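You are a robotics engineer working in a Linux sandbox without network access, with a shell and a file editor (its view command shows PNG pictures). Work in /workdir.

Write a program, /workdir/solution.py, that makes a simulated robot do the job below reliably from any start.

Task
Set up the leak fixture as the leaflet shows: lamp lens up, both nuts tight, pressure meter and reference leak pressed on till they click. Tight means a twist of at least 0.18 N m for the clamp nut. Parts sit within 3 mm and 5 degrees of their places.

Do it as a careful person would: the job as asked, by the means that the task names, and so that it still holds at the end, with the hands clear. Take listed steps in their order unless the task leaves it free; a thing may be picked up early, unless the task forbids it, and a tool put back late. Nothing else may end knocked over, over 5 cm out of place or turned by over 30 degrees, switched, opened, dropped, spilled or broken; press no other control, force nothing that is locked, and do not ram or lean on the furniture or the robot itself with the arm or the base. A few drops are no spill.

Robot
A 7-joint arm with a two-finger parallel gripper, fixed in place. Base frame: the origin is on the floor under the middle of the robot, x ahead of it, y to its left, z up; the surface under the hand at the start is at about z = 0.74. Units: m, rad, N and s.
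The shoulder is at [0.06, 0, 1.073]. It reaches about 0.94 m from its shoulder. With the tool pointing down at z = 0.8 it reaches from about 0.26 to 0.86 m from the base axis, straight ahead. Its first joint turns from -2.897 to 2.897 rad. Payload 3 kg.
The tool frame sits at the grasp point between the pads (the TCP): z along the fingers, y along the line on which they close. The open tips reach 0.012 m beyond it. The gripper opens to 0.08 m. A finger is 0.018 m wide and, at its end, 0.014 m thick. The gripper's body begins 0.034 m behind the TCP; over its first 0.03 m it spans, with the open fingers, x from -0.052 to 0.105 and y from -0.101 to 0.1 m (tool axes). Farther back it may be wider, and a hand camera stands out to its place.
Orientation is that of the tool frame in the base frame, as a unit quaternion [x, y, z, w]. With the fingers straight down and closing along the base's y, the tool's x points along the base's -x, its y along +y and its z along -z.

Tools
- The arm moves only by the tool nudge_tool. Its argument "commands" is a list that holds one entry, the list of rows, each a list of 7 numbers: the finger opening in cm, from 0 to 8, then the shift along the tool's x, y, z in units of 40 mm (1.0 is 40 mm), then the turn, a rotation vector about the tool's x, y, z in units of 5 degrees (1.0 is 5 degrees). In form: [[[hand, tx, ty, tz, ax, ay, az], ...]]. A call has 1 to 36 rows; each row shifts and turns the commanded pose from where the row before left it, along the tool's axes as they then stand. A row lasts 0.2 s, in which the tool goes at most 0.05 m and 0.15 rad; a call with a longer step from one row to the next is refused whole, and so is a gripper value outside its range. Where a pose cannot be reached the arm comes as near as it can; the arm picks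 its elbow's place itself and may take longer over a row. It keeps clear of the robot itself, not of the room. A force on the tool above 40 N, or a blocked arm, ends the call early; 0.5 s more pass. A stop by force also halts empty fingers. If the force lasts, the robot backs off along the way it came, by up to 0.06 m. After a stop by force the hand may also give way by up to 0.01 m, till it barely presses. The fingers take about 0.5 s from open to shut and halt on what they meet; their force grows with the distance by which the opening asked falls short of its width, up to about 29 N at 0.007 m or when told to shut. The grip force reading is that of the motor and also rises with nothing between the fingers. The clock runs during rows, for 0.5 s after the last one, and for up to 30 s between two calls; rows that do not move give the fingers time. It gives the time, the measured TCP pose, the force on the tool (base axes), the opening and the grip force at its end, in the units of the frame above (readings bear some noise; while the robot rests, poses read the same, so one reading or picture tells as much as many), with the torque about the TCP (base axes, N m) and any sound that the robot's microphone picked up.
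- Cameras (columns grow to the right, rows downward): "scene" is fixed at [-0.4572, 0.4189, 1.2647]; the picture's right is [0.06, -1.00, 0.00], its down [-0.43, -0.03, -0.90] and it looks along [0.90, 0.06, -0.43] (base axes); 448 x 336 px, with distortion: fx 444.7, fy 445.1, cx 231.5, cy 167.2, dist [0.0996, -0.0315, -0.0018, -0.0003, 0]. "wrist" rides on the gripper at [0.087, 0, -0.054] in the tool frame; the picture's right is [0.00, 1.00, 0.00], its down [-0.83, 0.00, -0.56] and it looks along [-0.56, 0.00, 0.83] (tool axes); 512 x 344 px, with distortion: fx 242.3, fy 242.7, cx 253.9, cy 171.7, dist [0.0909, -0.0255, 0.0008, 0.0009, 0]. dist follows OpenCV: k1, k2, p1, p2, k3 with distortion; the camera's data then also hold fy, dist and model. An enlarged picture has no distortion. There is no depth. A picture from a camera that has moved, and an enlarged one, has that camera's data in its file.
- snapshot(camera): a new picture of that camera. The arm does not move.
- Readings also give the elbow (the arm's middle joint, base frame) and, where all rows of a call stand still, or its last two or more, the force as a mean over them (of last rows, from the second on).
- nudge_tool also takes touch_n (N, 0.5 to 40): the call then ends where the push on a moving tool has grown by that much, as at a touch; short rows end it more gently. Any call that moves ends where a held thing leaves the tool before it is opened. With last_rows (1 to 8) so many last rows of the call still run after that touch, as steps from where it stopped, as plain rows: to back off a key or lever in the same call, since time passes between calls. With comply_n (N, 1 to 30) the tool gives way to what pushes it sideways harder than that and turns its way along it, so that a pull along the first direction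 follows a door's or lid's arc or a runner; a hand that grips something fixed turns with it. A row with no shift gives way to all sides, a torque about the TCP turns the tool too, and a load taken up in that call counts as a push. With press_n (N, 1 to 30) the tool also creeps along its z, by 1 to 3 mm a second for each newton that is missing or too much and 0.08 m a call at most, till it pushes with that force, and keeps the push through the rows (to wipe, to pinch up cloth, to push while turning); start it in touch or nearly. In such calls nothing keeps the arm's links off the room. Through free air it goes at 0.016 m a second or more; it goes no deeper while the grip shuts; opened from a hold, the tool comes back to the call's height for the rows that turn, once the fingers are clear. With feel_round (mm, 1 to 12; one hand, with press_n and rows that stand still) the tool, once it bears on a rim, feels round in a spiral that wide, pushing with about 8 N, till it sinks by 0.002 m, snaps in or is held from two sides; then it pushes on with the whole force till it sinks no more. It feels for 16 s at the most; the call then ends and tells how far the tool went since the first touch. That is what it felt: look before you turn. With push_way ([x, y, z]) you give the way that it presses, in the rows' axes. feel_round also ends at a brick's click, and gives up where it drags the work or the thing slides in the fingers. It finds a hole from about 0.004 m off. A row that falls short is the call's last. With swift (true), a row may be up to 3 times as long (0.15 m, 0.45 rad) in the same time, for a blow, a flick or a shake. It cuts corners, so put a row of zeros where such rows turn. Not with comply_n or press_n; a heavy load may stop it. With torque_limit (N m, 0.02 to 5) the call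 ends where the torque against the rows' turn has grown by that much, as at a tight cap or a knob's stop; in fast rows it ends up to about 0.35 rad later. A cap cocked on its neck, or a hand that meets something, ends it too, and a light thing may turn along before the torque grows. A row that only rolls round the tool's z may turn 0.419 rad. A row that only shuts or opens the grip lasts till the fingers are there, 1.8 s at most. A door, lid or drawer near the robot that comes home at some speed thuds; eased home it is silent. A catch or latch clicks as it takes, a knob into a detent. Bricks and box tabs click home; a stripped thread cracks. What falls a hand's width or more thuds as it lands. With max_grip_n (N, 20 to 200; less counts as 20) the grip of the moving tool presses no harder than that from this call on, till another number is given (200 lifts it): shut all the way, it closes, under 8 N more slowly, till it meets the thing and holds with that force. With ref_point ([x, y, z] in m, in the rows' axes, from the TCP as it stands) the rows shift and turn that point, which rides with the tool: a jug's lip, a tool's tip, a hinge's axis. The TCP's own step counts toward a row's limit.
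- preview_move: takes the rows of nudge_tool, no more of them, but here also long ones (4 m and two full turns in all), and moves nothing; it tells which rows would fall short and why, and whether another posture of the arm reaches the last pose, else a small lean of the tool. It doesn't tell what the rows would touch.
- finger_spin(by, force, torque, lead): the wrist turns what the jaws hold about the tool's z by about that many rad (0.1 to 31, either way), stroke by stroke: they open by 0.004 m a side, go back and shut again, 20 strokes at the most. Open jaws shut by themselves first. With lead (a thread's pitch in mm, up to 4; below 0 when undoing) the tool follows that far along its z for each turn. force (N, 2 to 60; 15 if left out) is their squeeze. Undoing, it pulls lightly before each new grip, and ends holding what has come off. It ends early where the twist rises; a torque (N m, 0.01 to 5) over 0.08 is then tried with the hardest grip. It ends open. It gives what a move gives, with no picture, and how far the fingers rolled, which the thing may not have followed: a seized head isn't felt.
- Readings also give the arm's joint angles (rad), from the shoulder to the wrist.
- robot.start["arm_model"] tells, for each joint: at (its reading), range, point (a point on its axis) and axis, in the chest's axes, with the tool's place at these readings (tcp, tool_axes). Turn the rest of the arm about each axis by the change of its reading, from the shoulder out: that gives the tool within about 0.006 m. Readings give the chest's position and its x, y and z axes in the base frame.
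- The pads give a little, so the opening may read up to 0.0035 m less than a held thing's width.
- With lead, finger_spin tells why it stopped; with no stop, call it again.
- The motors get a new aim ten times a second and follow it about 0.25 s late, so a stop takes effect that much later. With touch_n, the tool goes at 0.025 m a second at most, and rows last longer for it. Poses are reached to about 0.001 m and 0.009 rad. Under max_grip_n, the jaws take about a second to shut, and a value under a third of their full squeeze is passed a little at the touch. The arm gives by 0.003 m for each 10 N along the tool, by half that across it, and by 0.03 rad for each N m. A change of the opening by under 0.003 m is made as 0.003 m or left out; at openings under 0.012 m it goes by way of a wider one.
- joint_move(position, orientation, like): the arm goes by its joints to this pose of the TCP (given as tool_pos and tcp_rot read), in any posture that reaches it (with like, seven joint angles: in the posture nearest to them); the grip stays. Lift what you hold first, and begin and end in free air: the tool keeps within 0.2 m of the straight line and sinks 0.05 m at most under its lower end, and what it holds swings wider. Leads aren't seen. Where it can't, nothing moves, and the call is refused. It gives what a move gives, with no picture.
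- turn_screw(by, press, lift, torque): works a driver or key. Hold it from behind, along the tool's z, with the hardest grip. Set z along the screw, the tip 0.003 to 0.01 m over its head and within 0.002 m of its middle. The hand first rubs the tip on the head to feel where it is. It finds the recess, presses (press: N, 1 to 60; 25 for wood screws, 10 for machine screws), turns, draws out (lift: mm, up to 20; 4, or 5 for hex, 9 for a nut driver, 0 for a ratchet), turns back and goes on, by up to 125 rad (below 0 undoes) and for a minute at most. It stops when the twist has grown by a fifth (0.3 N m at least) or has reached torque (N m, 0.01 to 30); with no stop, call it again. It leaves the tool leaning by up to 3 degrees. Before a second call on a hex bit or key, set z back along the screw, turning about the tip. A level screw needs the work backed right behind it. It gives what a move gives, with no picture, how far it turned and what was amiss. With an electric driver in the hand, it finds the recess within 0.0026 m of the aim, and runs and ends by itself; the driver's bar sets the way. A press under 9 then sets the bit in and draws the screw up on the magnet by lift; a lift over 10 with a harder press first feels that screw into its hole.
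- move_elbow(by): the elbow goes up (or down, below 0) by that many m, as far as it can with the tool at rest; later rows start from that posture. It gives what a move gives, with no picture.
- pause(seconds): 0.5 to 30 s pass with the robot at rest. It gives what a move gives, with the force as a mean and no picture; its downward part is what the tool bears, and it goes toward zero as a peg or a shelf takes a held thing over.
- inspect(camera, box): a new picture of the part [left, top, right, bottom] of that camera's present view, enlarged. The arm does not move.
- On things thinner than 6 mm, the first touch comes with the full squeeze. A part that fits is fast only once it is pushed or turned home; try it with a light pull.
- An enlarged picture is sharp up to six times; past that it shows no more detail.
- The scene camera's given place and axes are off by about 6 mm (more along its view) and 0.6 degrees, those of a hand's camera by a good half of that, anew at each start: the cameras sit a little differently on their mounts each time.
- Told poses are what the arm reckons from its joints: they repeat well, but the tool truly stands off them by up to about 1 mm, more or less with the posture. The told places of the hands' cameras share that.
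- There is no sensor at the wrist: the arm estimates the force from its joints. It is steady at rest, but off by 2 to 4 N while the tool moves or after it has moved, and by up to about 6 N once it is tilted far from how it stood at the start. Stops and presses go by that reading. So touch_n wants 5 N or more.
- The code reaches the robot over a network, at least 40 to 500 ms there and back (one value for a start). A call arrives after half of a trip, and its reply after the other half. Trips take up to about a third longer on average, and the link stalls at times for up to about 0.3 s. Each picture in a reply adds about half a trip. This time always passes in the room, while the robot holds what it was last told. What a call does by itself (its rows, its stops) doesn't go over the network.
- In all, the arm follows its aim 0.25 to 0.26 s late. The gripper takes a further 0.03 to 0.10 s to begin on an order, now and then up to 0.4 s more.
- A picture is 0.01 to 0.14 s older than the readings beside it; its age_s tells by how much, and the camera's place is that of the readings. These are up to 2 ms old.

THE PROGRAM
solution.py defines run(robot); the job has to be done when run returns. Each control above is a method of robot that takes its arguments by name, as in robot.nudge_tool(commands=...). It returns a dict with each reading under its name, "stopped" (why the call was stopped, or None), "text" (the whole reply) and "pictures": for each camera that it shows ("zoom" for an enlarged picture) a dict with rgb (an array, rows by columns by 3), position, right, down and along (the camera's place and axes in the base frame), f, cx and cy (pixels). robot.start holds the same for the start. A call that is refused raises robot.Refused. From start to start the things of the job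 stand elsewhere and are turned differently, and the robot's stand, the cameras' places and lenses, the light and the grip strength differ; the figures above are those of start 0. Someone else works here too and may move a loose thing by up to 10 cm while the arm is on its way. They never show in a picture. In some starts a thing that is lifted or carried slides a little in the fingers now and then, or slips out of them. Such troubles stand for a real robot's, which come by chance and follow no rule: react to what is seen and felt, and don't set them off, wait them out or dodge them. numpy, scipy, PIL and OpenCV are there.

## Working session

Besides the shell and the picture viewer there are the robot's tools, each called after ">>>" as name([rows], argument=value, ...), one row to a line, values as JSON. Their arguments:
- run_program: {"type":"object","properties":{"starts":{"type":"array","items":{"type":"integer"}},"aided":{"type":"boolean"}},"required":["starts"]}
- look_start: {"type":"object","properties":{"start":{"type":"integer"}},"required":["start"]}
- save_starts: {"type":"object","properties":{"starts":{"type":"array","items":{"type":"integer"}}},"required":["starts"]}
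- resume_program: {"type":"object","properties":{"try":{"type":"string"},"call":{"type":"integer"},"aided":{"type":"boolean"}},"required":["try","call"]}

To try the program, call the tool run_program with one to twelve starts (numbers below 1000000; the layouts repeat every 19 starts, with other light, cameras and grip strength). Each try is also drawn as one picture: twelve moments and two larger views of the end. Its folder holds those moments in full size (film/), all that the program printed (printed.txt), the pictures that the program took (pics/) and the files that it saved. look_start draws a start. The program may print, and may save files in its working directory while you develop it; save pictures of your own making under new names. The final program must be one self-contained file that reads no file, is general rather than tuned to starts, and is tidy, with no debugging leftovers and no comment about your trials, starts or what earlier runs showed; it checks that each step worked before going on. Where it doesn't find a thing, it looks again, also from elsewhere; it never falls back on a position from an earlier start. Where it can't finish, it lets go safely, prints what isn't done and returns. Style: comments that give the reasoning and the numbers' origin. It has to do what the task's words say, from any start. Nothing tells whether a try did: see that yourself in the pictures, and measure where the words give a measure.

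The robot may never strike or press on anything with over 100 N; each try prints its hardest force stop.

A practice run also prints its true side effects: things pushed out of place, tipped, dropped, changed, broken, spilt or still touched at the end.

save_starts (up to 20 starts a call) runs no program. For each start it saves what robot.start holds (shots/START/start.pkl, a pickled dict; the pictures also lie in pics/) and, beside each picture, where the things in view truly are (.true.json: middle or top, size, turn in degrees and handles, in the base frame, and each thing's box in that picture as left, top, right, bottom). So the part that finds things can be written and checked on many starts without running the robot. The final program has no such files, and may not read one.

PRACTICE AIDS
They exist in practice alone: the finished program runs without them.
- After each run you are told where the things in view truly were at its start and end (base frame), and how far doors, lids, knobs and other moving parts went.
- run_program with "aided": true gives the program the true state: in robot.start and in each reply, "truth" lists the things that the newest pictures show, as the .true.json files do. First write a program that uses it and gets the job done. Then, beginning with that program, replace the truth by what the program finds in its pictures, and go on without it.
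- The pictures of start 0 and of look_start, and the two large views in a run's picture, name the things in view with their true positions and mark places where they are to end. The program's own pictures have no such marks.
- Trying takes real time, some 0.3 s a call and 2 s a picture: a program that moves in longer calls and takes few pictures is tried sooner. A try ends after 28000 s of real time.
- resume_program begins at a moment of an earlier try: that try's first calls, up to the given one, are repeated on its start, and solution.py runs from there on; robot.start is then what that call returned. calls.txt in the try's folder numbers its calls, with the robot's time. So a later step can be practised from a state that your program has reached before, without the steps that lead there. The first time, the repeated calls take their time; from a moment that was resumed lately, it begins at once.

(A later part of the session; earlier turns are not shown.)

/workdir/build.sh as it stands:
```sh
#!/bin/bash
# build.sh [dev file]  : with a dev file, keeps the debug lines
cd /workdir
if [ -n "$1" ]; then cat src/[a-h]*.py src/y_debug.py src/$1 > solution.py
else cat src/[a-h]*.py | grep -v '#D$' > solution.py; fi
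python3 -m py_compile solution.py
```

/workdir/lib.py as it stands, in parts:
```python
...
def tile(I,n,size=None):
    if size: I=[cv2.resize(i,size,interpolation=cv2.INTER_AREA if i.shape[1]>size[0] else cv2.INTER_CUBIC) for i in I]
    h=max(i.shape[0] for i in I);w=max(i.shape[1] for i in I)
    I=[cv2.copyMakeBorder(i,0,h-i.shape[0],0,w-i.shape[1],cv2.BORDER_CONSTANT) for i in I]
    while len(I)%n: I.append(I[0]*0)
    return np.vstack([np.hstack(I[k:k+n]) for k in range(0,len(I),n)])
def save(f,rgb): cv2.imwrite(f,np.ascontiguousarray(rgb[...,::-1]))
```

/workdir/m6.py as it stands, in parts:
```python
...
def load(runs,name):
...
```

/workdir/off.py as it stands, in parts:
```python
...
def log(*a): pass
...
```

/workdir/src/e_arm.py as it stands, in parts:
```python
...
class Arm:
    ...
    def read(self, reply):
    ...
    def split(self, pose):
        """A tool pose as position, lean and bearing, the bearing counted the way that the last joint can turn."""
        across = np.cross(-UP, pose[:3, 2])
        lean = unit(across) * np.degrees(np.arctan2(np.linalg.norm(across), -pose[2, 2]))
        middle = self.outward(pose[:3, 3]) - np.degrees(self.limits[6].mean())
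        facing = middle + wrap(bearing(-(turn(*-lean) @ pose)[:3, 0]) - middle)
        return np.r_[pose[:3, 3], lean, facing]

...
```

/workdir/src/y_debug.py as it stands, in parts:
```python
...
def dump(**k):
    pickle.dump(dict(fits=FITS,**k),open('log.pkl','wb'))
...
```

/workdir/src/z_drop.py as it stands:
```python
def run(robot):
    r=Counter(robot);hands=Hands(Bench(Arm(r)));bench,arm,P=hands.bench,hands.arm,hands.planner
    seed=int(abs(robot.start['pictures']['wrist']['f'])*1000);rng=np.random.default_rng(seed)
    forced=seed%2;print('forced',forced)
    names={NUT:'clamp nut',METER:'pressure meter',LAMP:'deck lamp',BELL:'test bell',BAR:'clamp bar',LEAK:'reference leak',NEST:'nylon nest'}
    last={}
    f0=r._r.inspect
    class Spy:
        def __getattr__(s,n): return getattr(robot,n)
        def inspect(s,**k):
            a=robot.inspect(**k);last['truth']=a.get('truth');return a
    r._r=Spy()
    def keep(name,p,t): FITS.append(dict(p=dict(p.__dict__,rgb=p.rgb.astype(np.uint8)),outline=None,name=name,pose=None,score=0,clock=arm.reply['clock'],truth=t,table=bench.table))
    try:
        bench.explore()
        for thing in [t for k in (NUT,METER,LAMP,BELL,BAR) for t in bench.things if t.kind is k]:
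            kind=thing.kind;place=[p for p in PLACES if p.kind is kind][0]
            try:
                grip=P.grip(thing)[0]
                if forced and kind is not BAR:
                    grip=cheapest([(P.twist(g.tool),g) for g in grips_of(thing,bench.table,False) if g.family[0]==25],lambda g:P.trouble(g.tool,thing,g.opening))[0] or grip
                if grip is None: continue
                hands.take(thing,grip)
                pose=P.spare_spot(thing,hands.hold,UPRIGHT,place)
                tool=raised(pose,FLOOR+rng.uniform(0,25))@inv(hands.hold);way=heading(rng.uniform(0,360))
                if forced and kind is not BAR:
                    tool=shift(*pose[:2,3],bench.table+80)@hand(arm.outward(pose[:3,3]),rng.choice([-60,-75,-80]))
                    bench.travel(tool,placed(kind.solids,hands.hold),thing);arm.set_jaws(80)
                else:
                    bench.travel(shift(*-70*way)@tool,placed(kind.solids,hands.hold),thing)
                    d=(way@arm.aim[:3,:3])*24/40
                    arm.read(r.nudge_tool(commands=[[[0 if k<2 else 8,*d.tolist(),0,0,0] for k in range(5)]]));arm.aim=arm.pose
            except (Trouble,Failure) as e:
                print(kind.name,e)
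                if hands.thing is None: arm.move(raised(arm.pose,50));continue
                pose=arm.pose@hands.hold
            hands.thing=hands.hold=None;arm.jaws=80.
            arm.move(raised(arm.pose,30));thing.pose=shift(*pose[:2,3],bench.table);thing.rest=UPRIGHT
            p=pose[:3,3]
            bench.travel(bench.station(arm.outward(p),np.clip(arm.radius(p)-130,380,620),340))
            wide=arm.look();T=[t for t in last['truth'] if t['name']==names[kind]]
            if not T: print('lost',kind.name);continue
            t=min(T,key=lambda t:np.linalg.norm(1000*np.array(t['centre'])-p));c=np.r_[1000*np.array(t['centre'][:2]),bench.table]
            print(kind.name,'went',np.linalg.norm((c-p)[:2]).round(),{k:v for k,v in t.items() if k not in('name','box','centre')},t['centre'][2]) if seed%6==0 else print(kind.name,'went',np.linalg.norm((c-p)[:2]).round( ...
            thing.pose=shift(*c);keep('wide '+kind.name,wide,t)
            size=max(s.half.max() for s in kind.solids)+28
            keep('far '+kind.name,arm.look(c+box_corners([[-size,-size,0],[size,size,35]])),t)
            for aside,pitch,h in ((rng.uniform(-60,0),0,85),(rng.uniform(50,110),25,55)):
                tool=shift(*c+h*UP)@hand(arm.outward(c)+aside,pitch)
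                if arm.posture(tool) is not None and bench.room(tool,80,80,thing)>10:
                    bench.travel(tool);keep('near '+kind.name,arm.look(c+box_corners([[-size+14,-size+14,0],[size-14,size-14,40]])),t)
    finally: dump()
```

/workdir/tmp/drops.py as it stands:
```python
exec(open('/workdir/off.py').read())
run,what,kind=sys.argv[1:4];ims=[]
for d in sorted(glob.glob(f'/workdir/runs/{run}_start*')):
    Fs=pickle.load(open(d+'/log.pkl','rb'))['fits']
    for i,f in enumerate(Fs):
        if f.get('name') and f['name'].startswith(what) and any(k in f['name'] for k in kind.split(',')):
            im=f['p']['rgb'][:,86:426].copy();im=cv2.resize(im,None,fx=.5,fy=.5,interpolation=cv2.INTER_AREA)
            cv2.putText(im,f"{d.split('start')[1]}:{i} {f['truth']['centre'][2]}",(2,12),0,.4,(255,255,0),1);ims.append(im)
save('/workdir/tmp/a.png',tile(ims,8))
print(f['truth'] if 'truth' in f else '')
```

View /workdir/tmp/a.png

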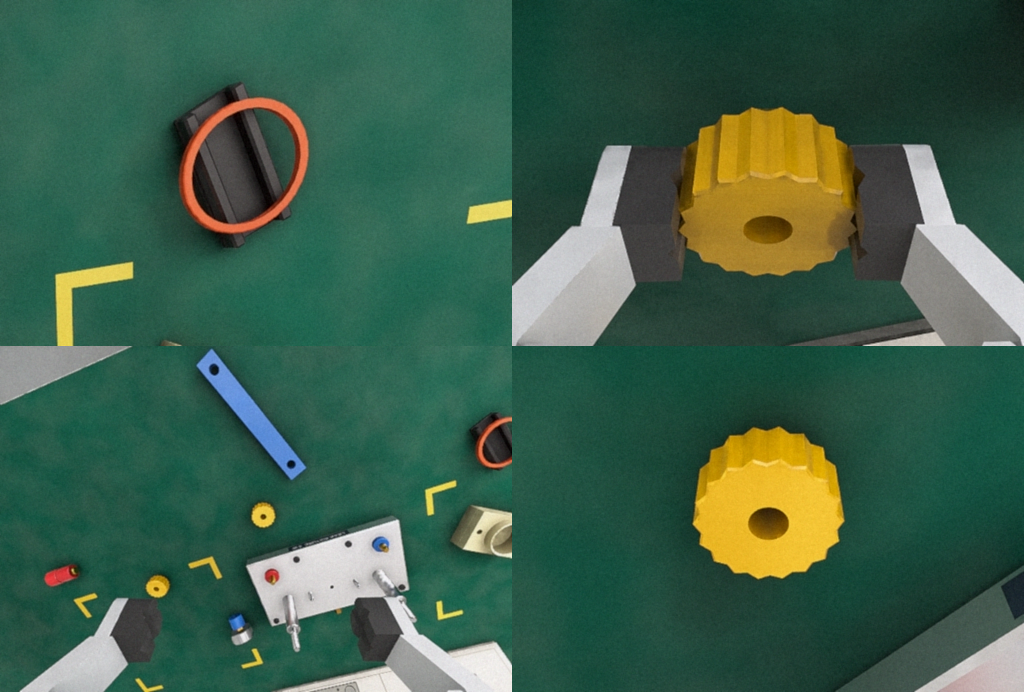

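```bash
cd /workdir && sed -n '17,34p' runs/036_start3/log.txt | cut -c1-170; python3 - <<'E'
import json,glob,os,cv2
from lib import *
fs=sorted(glob.glob('runs/036_start3/pics/*_zoom.png'))
fs=[f for f in fs if 19<=int(os.path.basename(f)[:3])<=36]
ims=[]
for f in fs:
    im=cv2.resize(cv2.imread(f)[:,:,::-1],None,fx=.66,fy=.66,interpolation=cv2.INTER_AREA);cv2.putText(im,os.path.basename(f)[:3],(2,12),0,.5,(255,255,0),1);ims.append(im)
save('tmp/a.png',tile(ims,4))
E
```

```text
  27.2 #22 nudge_tool {} 12 -> 31.9 0.0799 0.1 [0.8, -0.4, -0.1] [0.1, 0.11, -0.04] q4 2.098 
  31.9 identify [('lamp', 0.0), ('bell', 0.0), ('pressure meter', 0.0)] [501.1 -43.  738.    0.    0.    0. ]
  31.9 identify [('bar', 1.0)] [446.  190.  739.9   0.    0.   66.9]
  31.9 travel [360 332 295 257 220 182 145 107]
  31.9 #26 nudge_tool {} 19 -> 39.5 0.0461 0.1 [0.5, -0.5, 0.8] [0.0, 0.09, 0.02] q4 1.239 
  39.5 identify [('lamp', 0.0), ('bell', 0.0), ('pressure meter', 0.11)] [770.3 329.8 738.1   0.    0.    0. ]
  39.5 identify [('lamp', 0.0), ('bell', 0.0), ('pressure meter', 0.27)] [748.3 302.4 738.5   0.    0.    0. ]
  39.5 gauge nut [ 1.9 -0.9  1.3  0.   0.  -0.3] 1.0
  39.5 #31 nudge_tool {} 3 -> 44.2 0.0461 0.0 [1.2, -0.7, 0.7] [0.13, 0.12, -0.08] q4 1.206 
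  44.2 #32 nudge_tool {'touch_n': 8} 9 -> 47.0 0.0461 0.1 [0.6, -0.4, 0.5] [0.08, 0.05, 0.08] q4 1.178 
  47.0 close [-0.06 -0.12  0.44] [ 1.25  0.02 -0.64 -0.08  0.19 -0.02] 0.98
  47.0 #34 nudge_tool {'max_grip_n': 200} 1 -> 49.0 0.0312 38.9 [0.5, -0.5, 0.5] [0.08, 0.03, 0.07] q4 1.178 
  49.0 closed 31.2 38.9 [ 0.5 -0.5  0.5]
  49.0 #35 nudge_tool {} 3 -> 50.6 0.0312 38.6 [0.0, -1.6, -0.6] [0.29, 0.08, -0.13] q4 1.19 
  50.6 hold [-0.93  0.03 18.99] [ 0.28  0.15 -0.2  -0.13  0.02 -0.13] 1.0 31.2
  50.6 travel [69 69 75 90]
  50.6 #37 nudge_tool {} 9 -> 54.3 0.0312 38.8 [1.6, 0.1, -0.7] [-0.06, 0.28, -0.04] q4 1.796 
  54.3 #38 nudge_tool {} 5 -> 56.3 0.0799 0.0 [0.6, -1.0, -0.2] [0.15, 0.1, -0.05] q4 1.349 
```

View /workdir/tmp/a.png

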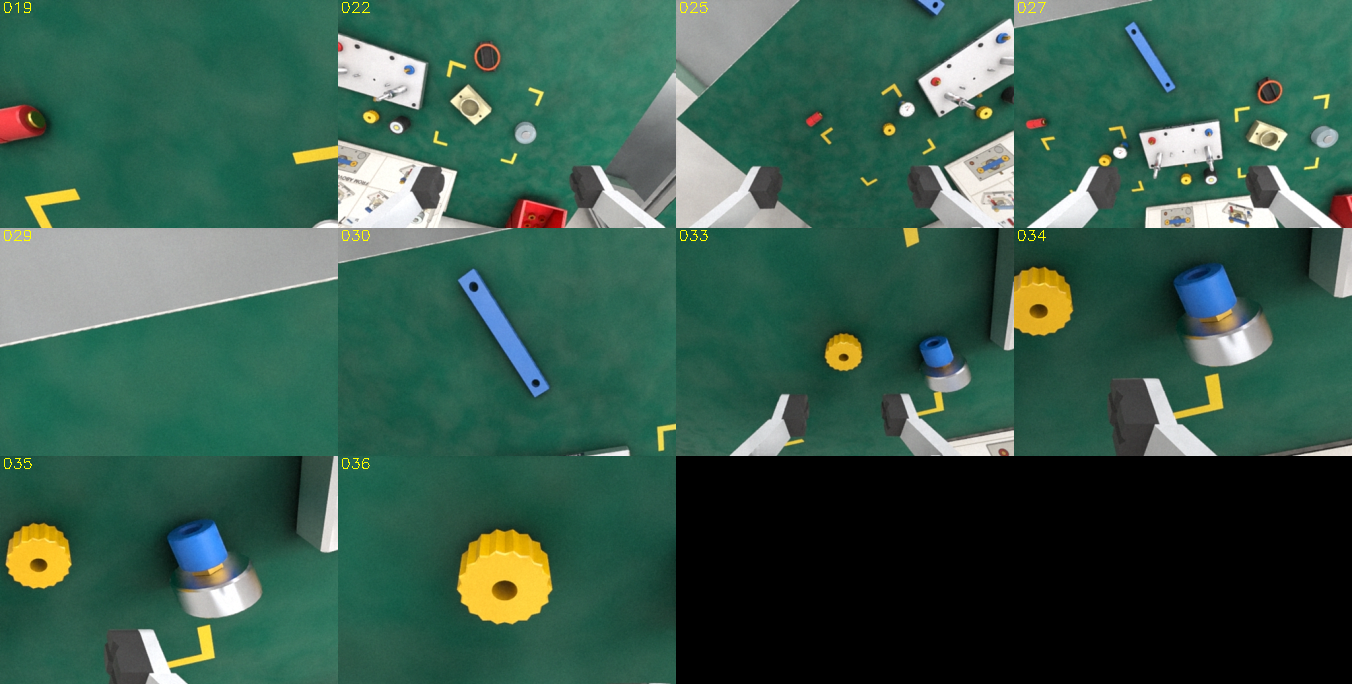

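```bash
cd /workdir && sed -i "s/forced=seed%2;print('forced',forced)/forced=1/; s/(NUT,METER,LAMP,BELL,BAR) for t/(METER,NUT,LAMP,BELL) for t/; s/(rng.uniform(50,110),25,55)/(rng.uniform(50,110),25,80)/; s/ if seed%6==0 else print(kind.name,'went',np.linalg.norm((c-p)\[:2\]).round(),t\['centre'\]\[2\])//; s/{k:v for k,v in t.items() if k not in('name','box','centre')},//; s/rng.choice(\[-60,-75,-80\])/rng.choice([-60,-80,-90,-95])/; s/bench.table+80)/bench.table+90)/" src/z_drop.py && ./build.sh z_drop.py && grep -n "went" src/z_drop.py | cut -c1-200
```

```text
46:            print(kind.name,'went',np.linalg.norm((c-p)[:2]).round(),t['centre'][2])
```

>>> run_program(starts=[2,6,8,9,10,17], aided=true)

```text
start 2: the program ran to its end; ended at 194 s after 118 calls; force stops 0; side effects: none; picture: runs/037_start2/film.png
truly, at the start (base frame, m): nylon nest middle [0.439, 0.74, 0.758], turned -106.0 degrees; seal ring middle [0.22, 0.755, 0.755], turned 120.0 degrees; deck lamp middle [0.575, 0.58, 0.757], turned -23.0 degrees; test bell middle [0.256, 0.633, 0.755], turned 107.0 degrees; clamp bar middle [0.755, 0.149, 0.747], turned -99.0 degrees; pressure meter middle [0.429, 0.411, 0.759], turned -124.0 degrees; reference leak middle [0.674, 0.501, 0.751], turned 40.0 degrees; clamp nut middle [0.584, 0.362, 0.75], turned 74.0 degrees; clamp nut middle [0.567, 0.293, 0.75], turned 139.0 degrees
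truly, at the end (base frame, m): nylon nest middle [0.439, 0.74, 0.758], turned -106.0 degrees; seal ring middle [0.22, 0.755, 0.755], turned 120.0 degrees; test bell middle [0.233, 0.643, 0.751], turned -140.0 degrees; clamp bar middle [0.755, 0.149, 0.747], turned -99.0 degrees; pressure meter middle [0.442, 0.383, 0.757], turned -127.0 degrees; clamp nut middle [0.583, 0.311, 0.75], turned 35.0 degrees; clamp nut middle [0.442, 0.219, 0.75], turned 101.0 degrees; seal rest middle [0.22, 0.755, 0.746], turned 30.0 degrees
pressure meter it slipped out of the fingers
pressure meter went 23.0 0.757
nut the arm was stopped on its way
nut went 82.0 0.75
nut the arm was stopped on its way
nut went 13.0 0.75
lamp the arm was stopped on its way
lamp went 76.0 0.761
bell the arm was stopped on its way
bell went 64.0 0.751

start 6: the program ran to its end; ended at 163 s after 117 calls; force stops 0; side effects: none; picture: runs/037_start6/film.png
truly, at the start (base frame, m): nylon nest middle [0.303, 0.601, 0.758], turned -30.0 degrees; seal ring middle [0.228, 0.778, 0.755], turned 128.0 degrees; deck lamp middle [0.447, 0.702, 0.757], turned 107.0 degrees; test bell middle [0.571, 0.652, 0.755], turned -127.0 degrees; clamp bar middle [0.745, 0.277, 0.747], turned -71.0 degrees; pressure meter middle [0.436, 0.342, 0.759], turned 19.0 degrees; reference leak middle [0.644, 0.497, 0.751], turned -43.0 degrees; clamp nut middle [0.697, 0.517, 0.75], turned 170.0 degrees; clamp nut middle [0.606, 0.319, 0.75], turned 100.0 degrees
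truly, at the end (base frame, m): nylon nest middle [0.303, 0.601, 0.758], turned -30.0 degrees; seal ring middle [0.228, 0.778, 0.755], turned 128.0 degrees; deck lamp middle [0.34, 0.645, 0.757], turned 113.0 degrees; test bell middle [0.486, 0.649, 0.755], turned -118.0 degrees; clamp bar middle [0.745, 0.277, 0.747], turned -71.0 degrees; pressure meter middle [0.395, 0.362, 0.757], turned 17.0 degrees; reference leak middle [0.647, 0.5, 0.75], turned 44.0 degrees; clamp nut middle [0.655, 0.436, 0.753], turned 107.0 degrees; clamp nut middle [0.595, 0.274, 0.756], turned 121.0 degrees; leaflet middle [0.668, 0.801, 0.873], turned -40.0 degrees; seal rest middle [0.228, 0.778, 0.746], turned 38.0 degrees
pressure meter went 27.0 0.757
nut the arm was stopped on its way
nut went 31.0 0.756
nut the arm was stopped on its way
nut went 12.0 0.753
lamp the arm was stopped on its way
lamp went 23.0 0.757
bell the arm was stopped on its way
bell went 7.0 0.755

start 8: the program ran to its end; ended at 182 s after 100 calls; force stops 0; side effects: none; picture: runs/037_start8/film.png
truly, at the start (base frame, m): nylon nest middle [0.282, 0.563, 0.758], turned 15.0 degrees; seal ring middle [0.344, 0.679, 0.755], turned 113.0 degrees; deck lamp middle [0.475, 0.64, 0.757], turned -58.0 degrees; test bell middle [0.617, 0.535, 0.755], turned 78.0 degrees; clamp bar middle [0.763, 0.35, 0.747], turned 94.0 degrees; pressure meter middle [0.553, 0.248, 0.759], turned 168.0 degrees; reference leak middle [0.829, 0.13, 0.751], turned 34.0 degrees; clamp nut middle [0.496, 0.343, 0.75], turned -162.0 degrees; clamp nut middle [0.683, 0.453, 0.75], turned -174.0 degrees; seal rest middle [0.344, 0.679, 0.746], turned 23.0 degrees
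truly, at the end (base frame, m): nylon nest middle [0.282, 0.563, 0.758], turned 15.0 degrees; seal ring middle [0.344, 0.679, 0.755], turned 113.0 degrees; deck lamp middle [0.37, 0.507, 0.757], turned -4.0 degrees; test bell middle [0.718, 0.576, 0.77], turned 81.0 degrees; clamp bar middle [0.763, 0.35, 0.747], turned 94.0 degrees; pressure meter middle [0.635, 0.272, 0.759], turned 104.0 degrees; reference leak middle [0.829, 0.13, 0.751], turned 34.0 degrees; clamp nut middle [0.529, 0.319, 0.756], turned 134.0 degrees; clamp nut middle [0.732, 0.358, 0.756], turned -82.0 degrees; leaflet middle [0.783, 0.666, 0.873], turned -48.0 degrees; seal rest middle [0.344, 0.679, 0.746], turned 23.0 degrees
pressure meter it is not where it was
nut went 47.0 0.756
nut the arm was stopped on its way
nut went 90.0 0.756
lamp went 54.0 0.757
bell the arm was stopped on its way
bell went 143.0 0.77

start 9: the program ran to its end; ended at 150 s after 119 calls; force stops 0; side effects: none; picture: runs/037_start9/film.png
truly, at the start (base frame, m): nylon nest middle [0.2, 0.648, 0.758], turned -83.0 degrees; seal ring middle [0.18, 0.784, 0.755], turned 167.0 degrees; deck lamp middle [0.321, 0.746, 0.757], turned 149.0 degrees; test bell middle [0.533, 0.671, 0.755], turned -103.0 degrees; clamp bar middle [0.679, 0.237, 0.747], turned -116.0 degrees; pressure meter middle [0.518, 0.33, 0.759], turned 40.0 degrees; reference leak middle [0.618, 0.383, 0.751], turned 59.0 degrees; clamp nut middle [0.457, 0.299, 0.75], turned 175.0 degrees; clamp nut middle [0.36, 0.398, 0.75], turned -97.0 degrees
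truly, at the end (base frame, m): nylon nest middle [0.2, 0.648, 0.758], turned -83.0 degrees; seal ring middle [0.18, 0.784, 0.755], turned 167.0 degrees; deck lamp middle [0.286, 0.653, 0.761], turned 161.0 degrees; test bell middle [0.44, 0.585, 0.775], turned -121.0 degrees; clamp bar middle [0.679, 0.237, 0.747], turned -116.0 degrees; pressure meter middle [0.58, 0.29, 0.759], turned -152.0 degrees; reference leak middle [0.618, 0.383, 0.751], turned 59.0 degrees; clamp nut middle [0.448, 0.241, 0.75], turned 172.0 degrees; clamp nut middle [0.149, 0.557, 0.756], turned 163.0 degrees; leaflet middle [0.703, 0.745, 0.873], turned -46.0 degrees; seal rest middle [0.18, 0.784, 0.746], turned 77.0 degrees
pressure meter went 35.0 0.759
nut went 43.0 0.75
nut went 224.0 0.75
lamp the arm was stopped on its way
lamp went 89.0 0.761
bell the arm was stopped on its way
bell went 10.0 0.775

start 10: the program ran to its end; ended at 137 s after 109 calls; force stops 0; side effects: none; picture: runs/037_start10/film.png
truly, at the start (base frame, m): nylon nest middle [0.62, 0.551, 0.758], turned -22.0 degrees; seal ring middle [0.421, 0.666, 0.755], turned 101.0 degrees; deck lamp middle [0.249, 0.578, 0.757], turned -25.0 degrees; test bell middle [0.391, 0.446, 0.755], turned 143.0 degrees; clamp bar middle [0.873, 0.092, 0.747], turned 11.0 degrees; pressure meter middle [0.552, 0.163, 0.759], turned 22.0 degrees; reference leak middle [0.727, 0.19, 0.751], turned 142.0 degrees; clamp nut middle [0.777, 0.363, 0.75], turned -99.0 degrees; clamp nut middle [0.705, 0.125, 0.75], turned -139.0 degrees
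truly, at the end (base frame, m): nylon nest middle [0.62, 0.551, 0.758], turned -22.0 degrees; seal ring middle [0.421, 0.666, 0.755], turned 101.0 degrees; deck lamp middle [0.291, 0.574, 0.757], turned -36.0 degrees; test bell middle [0.437, 0.519, 0.755], turned 141.0 degrees; clamp bar middle [0.873, 0.092, 0.747], turned 11.0 degrees; pressure meter middle [0.556, 0.139, 0.757], turned 22.0 degrees; reference leak middle [0.727, 0.19, 0.751], turned 142.0 degrees; clamp nut middle [0.682, 0.244, 0.75], turned -23.0 degrees; clamp nut middle [0.715, 0.103, 0.75], turned -6.0 degrees; seal rest middle [0.421, 0.666, 0.746], turned 11.0 degrees
pressure meter it slipped out of the fingers
pressure meter went 29.0 0.757
nut the arm was stopped on its way
nut went 50.0 0.75
nut the arm was stopped on its way
nut went 51.0 0.75
lamp the arm was stopped on its way
lamp went 66.0 0.757
bell the fingers did not shut on it

start 17: the program ran to its end; ended at 138 s after 113 calls; force stops 0; side effects: none; picture: runs/037_start17/film.png
truly, at the start (base frame, m): nylon nest middle [0.374, 0.587, 0.758], turned -168.0 degrees; seal ring middle [0.387, 0.732, 0.755], turned 105.0 degrees; deck lamp middle [0.523, 0.62, 0.757], turned 59.0 degrees; test bell middle [0.158, 0.629, 0.755], turned -67.0 degrees; clamp bar middle [0.485, 0.219, 0.747], turned 173.0 degrees; pressure meter middle [0.462, 0.36, 0.759], turned 145.0 degrees; reference leak middle [0.76, 0.413, 0.751], turned -19.0 degrees; clamp nut middle [0.664, 0.523, 0.75], turned 81.0 degrees; clamp nut middle [0.74, 0.263, 0.75], turned -49.0 degrees
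truly, at the end (base frame, m): nylon nest middle [0.372, 0.587, 0.758], turned -170.0 degrees; seal ring middle [0.387, 0.732, 0.755], turned 105.0 degrees; test bell middle [0.247, 0.705, 0.755], turned 51.0 degrees; clamp bar middle [0.485, 0.219, 0.747], turned 173.0 degrees; pressure meter middle [0.462, 0.36, 0.759], turned 145.0 degrees; clamp nut middle [0.612, 0.218, 0.75], turned -86.0 degrees; seal rest middle [0.387, 0.732, 0.746], turned 15.0 degrees
pressure meter it sits badly in the fingers
pressure meter went 1.0 0.759
nut the arm was stopped on its way
nut went 97.0 0.75
nut the arm was stopped on its way
nut went 50.0 0.75
lamp the arm was stopped on its way
lamp went 11.0 0.757
bell the arm was stopped on its way
bell went 97.0 0.751
```

```bash
cd /workdir && python3 tmp/drops.py 037 far meter,nut,lamp,bell; grep -n "TROUBLE\|hold\|closed\|gauge" runs/037_start17/dbg.txt | head -5; grep -n "gauge bell\|closed" runs/037_start10/dbg.txt | tail -2
```

```text
{'name': 'test bell', 'centre': [0.44, 0.585, 0.775], 'size': [0.058, 0.058, 0.03], 'yaw': -121.0, 'tilt': 0, 'foot_top_z': [0.76, 0.79]}
2:  22.9 gauge pressure meter [ 0.5  0.1 -0.2  0.   0.   0. ] 0.87
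3:  28.4 closed 36.8 30.5 [0.4 0.1 0.6]
4:  29.6 hold 0.55 [ 0.  0.  0. -0.  0.  0.]
5:  45.4 gauge nut [ 0.6 -0.5  0.8  0.   0.  -0.3] 1.0
6:  51.6 closed 30.8 30.2 [ 1.  -0.2 -0.2]
11: 128.8 gauge bell [ 1.1  1.6 -0.3  0.   0.   0. ] 0.9
12: 134.4 closed 0.0 28.8 [0.2 2.5 0.9]
```

View /workdir/tmp/a.png

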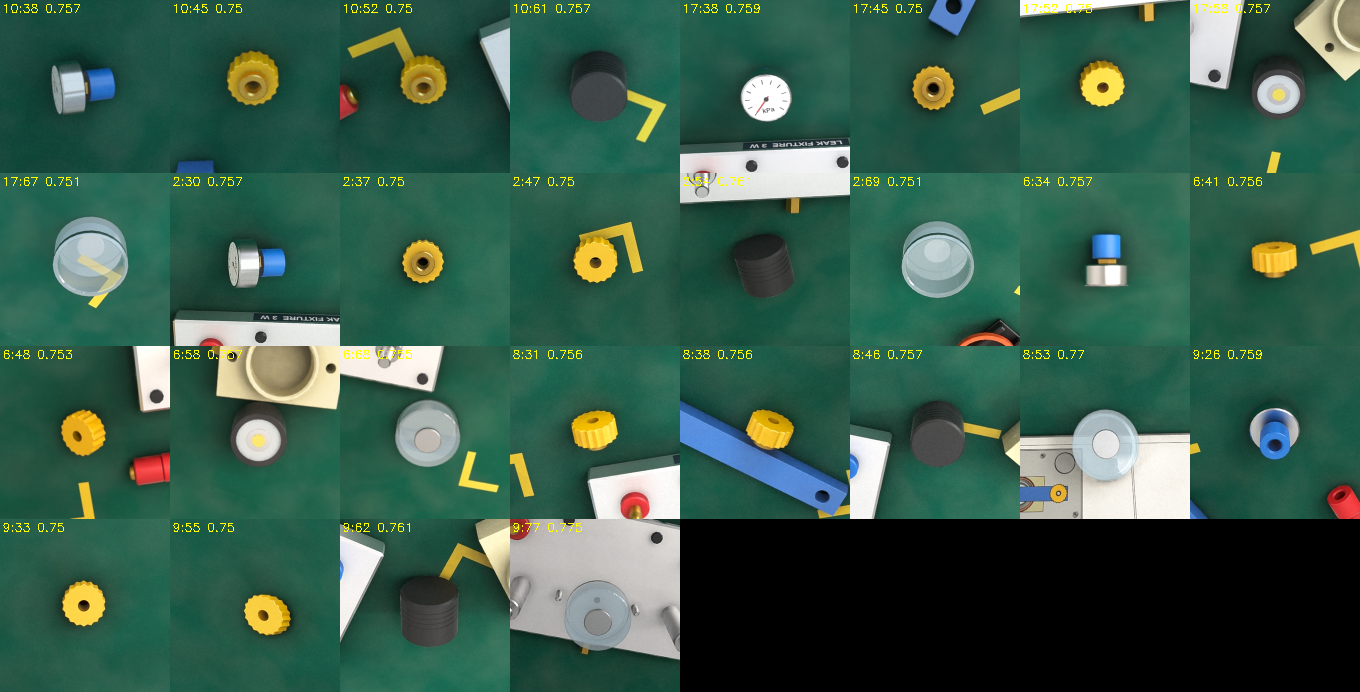

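```bash
cd /workdir && cat > tmp/pick.py <<'E'
exec(open('/workdir/off.py').read())
ims=[]
for a in sys.argv[1].split(','):
    r,s,i=a.split(':');f=pickle.load(open(f'/workdir/runs/{r}_start{s}/log.pkl','rb'))['fits'][int(i)]
    im=f['p']['rgb'][:,86:426].copy();cv2.putText(im,f"{a} t{f['truth'].get('tilt')} {f['truth']['centre'][2]}",(2,12),0,.45,(255,255,0),1);ims.append(im)
save('/workdir/tmp/a.png',tile(ims,4))
E
python3 tmp/pick.py 037:10:39,037:10:40,037:6:35,037:9:27,037:6:42,037:6:43,037:6:49,037:10:46,037:9:63,037:10:62,037:17:68,036:9:51
```

```text
Traceback (most recent call last):
  File "/workdir/tmp/pick.py", line 5, in <module>
    im=f['p']['rgb'][:,86:426].copy();cv2.putText(im,f"{a} t{f['truth'].get('tilt')} {f['truth']['centre'][2]}",(2,12),0,.45,(255,255,0),1);ims.append(im)
                                                             ~^^^^^^^^^
KeyError: 'truth'
```

View /workdir/tmp/a.png

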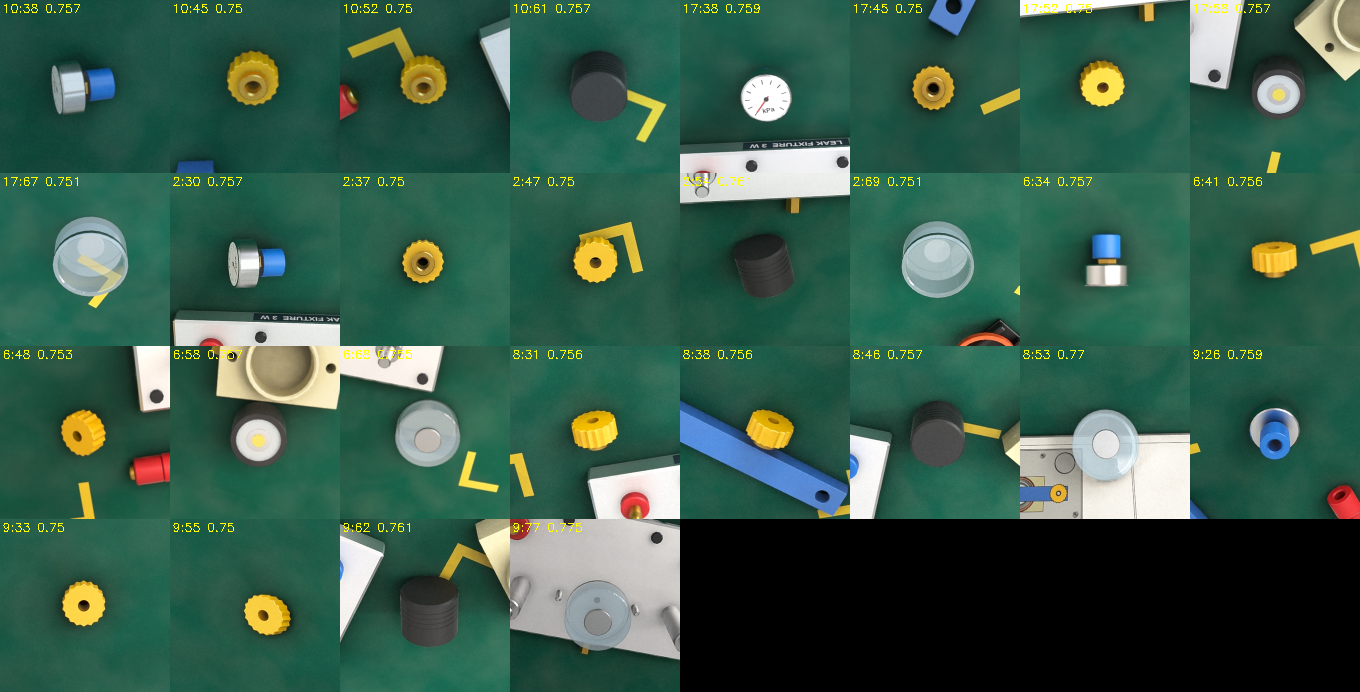

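```bash
cd /workdir && cat > tmp/mkset.py <<'E'
exec(open('/workdir/off.py').read())
D=[]
for d in sorted(glob.glob('/workdir/runs/03[67]_start*')):
    Fs=pickle.load(open(d+'/log.pkl','rb'))['fits']
    for i,f in enumerate(Fs):
        n=f.get('name') or ''
        if n.startswith('wide'): D.append(dict(id=d.split('/')[-1].replace('_start',':')+':%d'%(i+1),kind=n[5:],truth=f['truth'],table=f['table'],wide=f['p'],pics=[]))
        elif n.startswith(('far','near')): D[-1]['pics'].append(f['p'])
pickle.dump(D,open('/workdir/tmp/drops.pkl','wb'))
print(len(D))
for k,d in enumerate(D):
    t=d['truth']
    if t['tilt']>3 or t['centre'][2]>.765: print(k,d['id'],d['kind'],t['tilt'],t['centre'][2],len(d['pics']),end=' | ')
E
python3 tmp/mkset.py
```

```text
83
4 036:0:68 bell 180 0.751 3 | 6 036:10:25 nut 180 0.75 3 | 17 036:14:31 nut 38 0.753 3 | 39 036:6:37 nut 180 0.75 2 | 50 036:9:22 nut 180 0.75 3 | 54 036:9:50 bell 90 0.769 3 | 55 037:10:38 pressure meter 71 0.757 3 | 56 037:10:45 nut 180 0.75 3 | 57 037:10:52 nut 180 0.75 2 | 58 037:10:61 lamp 180 0.757 3 | 60 037:17:45 nut 180 0.75 3 | 63 037:17:67 bell 180 0.751 3 | 64 037:2:30 pressure meter 71 0.757 3 | 65 037:2:37 nut 180 0.75 3 | 67 037:2:54 lamp 90 0.761 2 | 68 037:2:69 bell 180 0.751 3 | 69 037:6:34 pressure meter 71 0.757 3 | 70 037:6:41 nut 90 0.756 3 | 71 037:6:48 nut 38 0.753 3 | 74 037:8:31 nut 90 0.756 3 | 75 037:8:38 nut 90 0.756 3 | 76 037:8:46 lamp 180 0.757 3 | 77 037:8:53 bell 43 0.77 1 | 78 037:9:26 pressure meter 180 0.759 3 | 81 037:9:62 lamp 90 0.761 1 | 82 037:9:77 bell 0 0.775 2 | 
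```

```bash
cd /workdir && cat > tmp/pick.py <<'E'
exec(open('/workdir/off.py').read())
ims=[];D=pickle.load(open('/workdir/tmp/drops.pkl','rb'))
for a in sys.argv[1].split(','):
    k,j=map(int,a.split(':'));d=D[k]
    im=d['pics'][j]['rgb'][:,86:426].copy();cv2.putText(im,f"{a} t{d['truth'].get('tilt')}",(2,12),0,.45,(255,255,0),1);ims.append(im)
save('/workdir/tmp/a.png',tile(ims,4))
E
python3 tmp/pick.py 55:1,69:2,78:1,56:1,70:1,74:2,71:1,71:2,67:1,58:1,63:1,54:1
```

```text
(no output)
```

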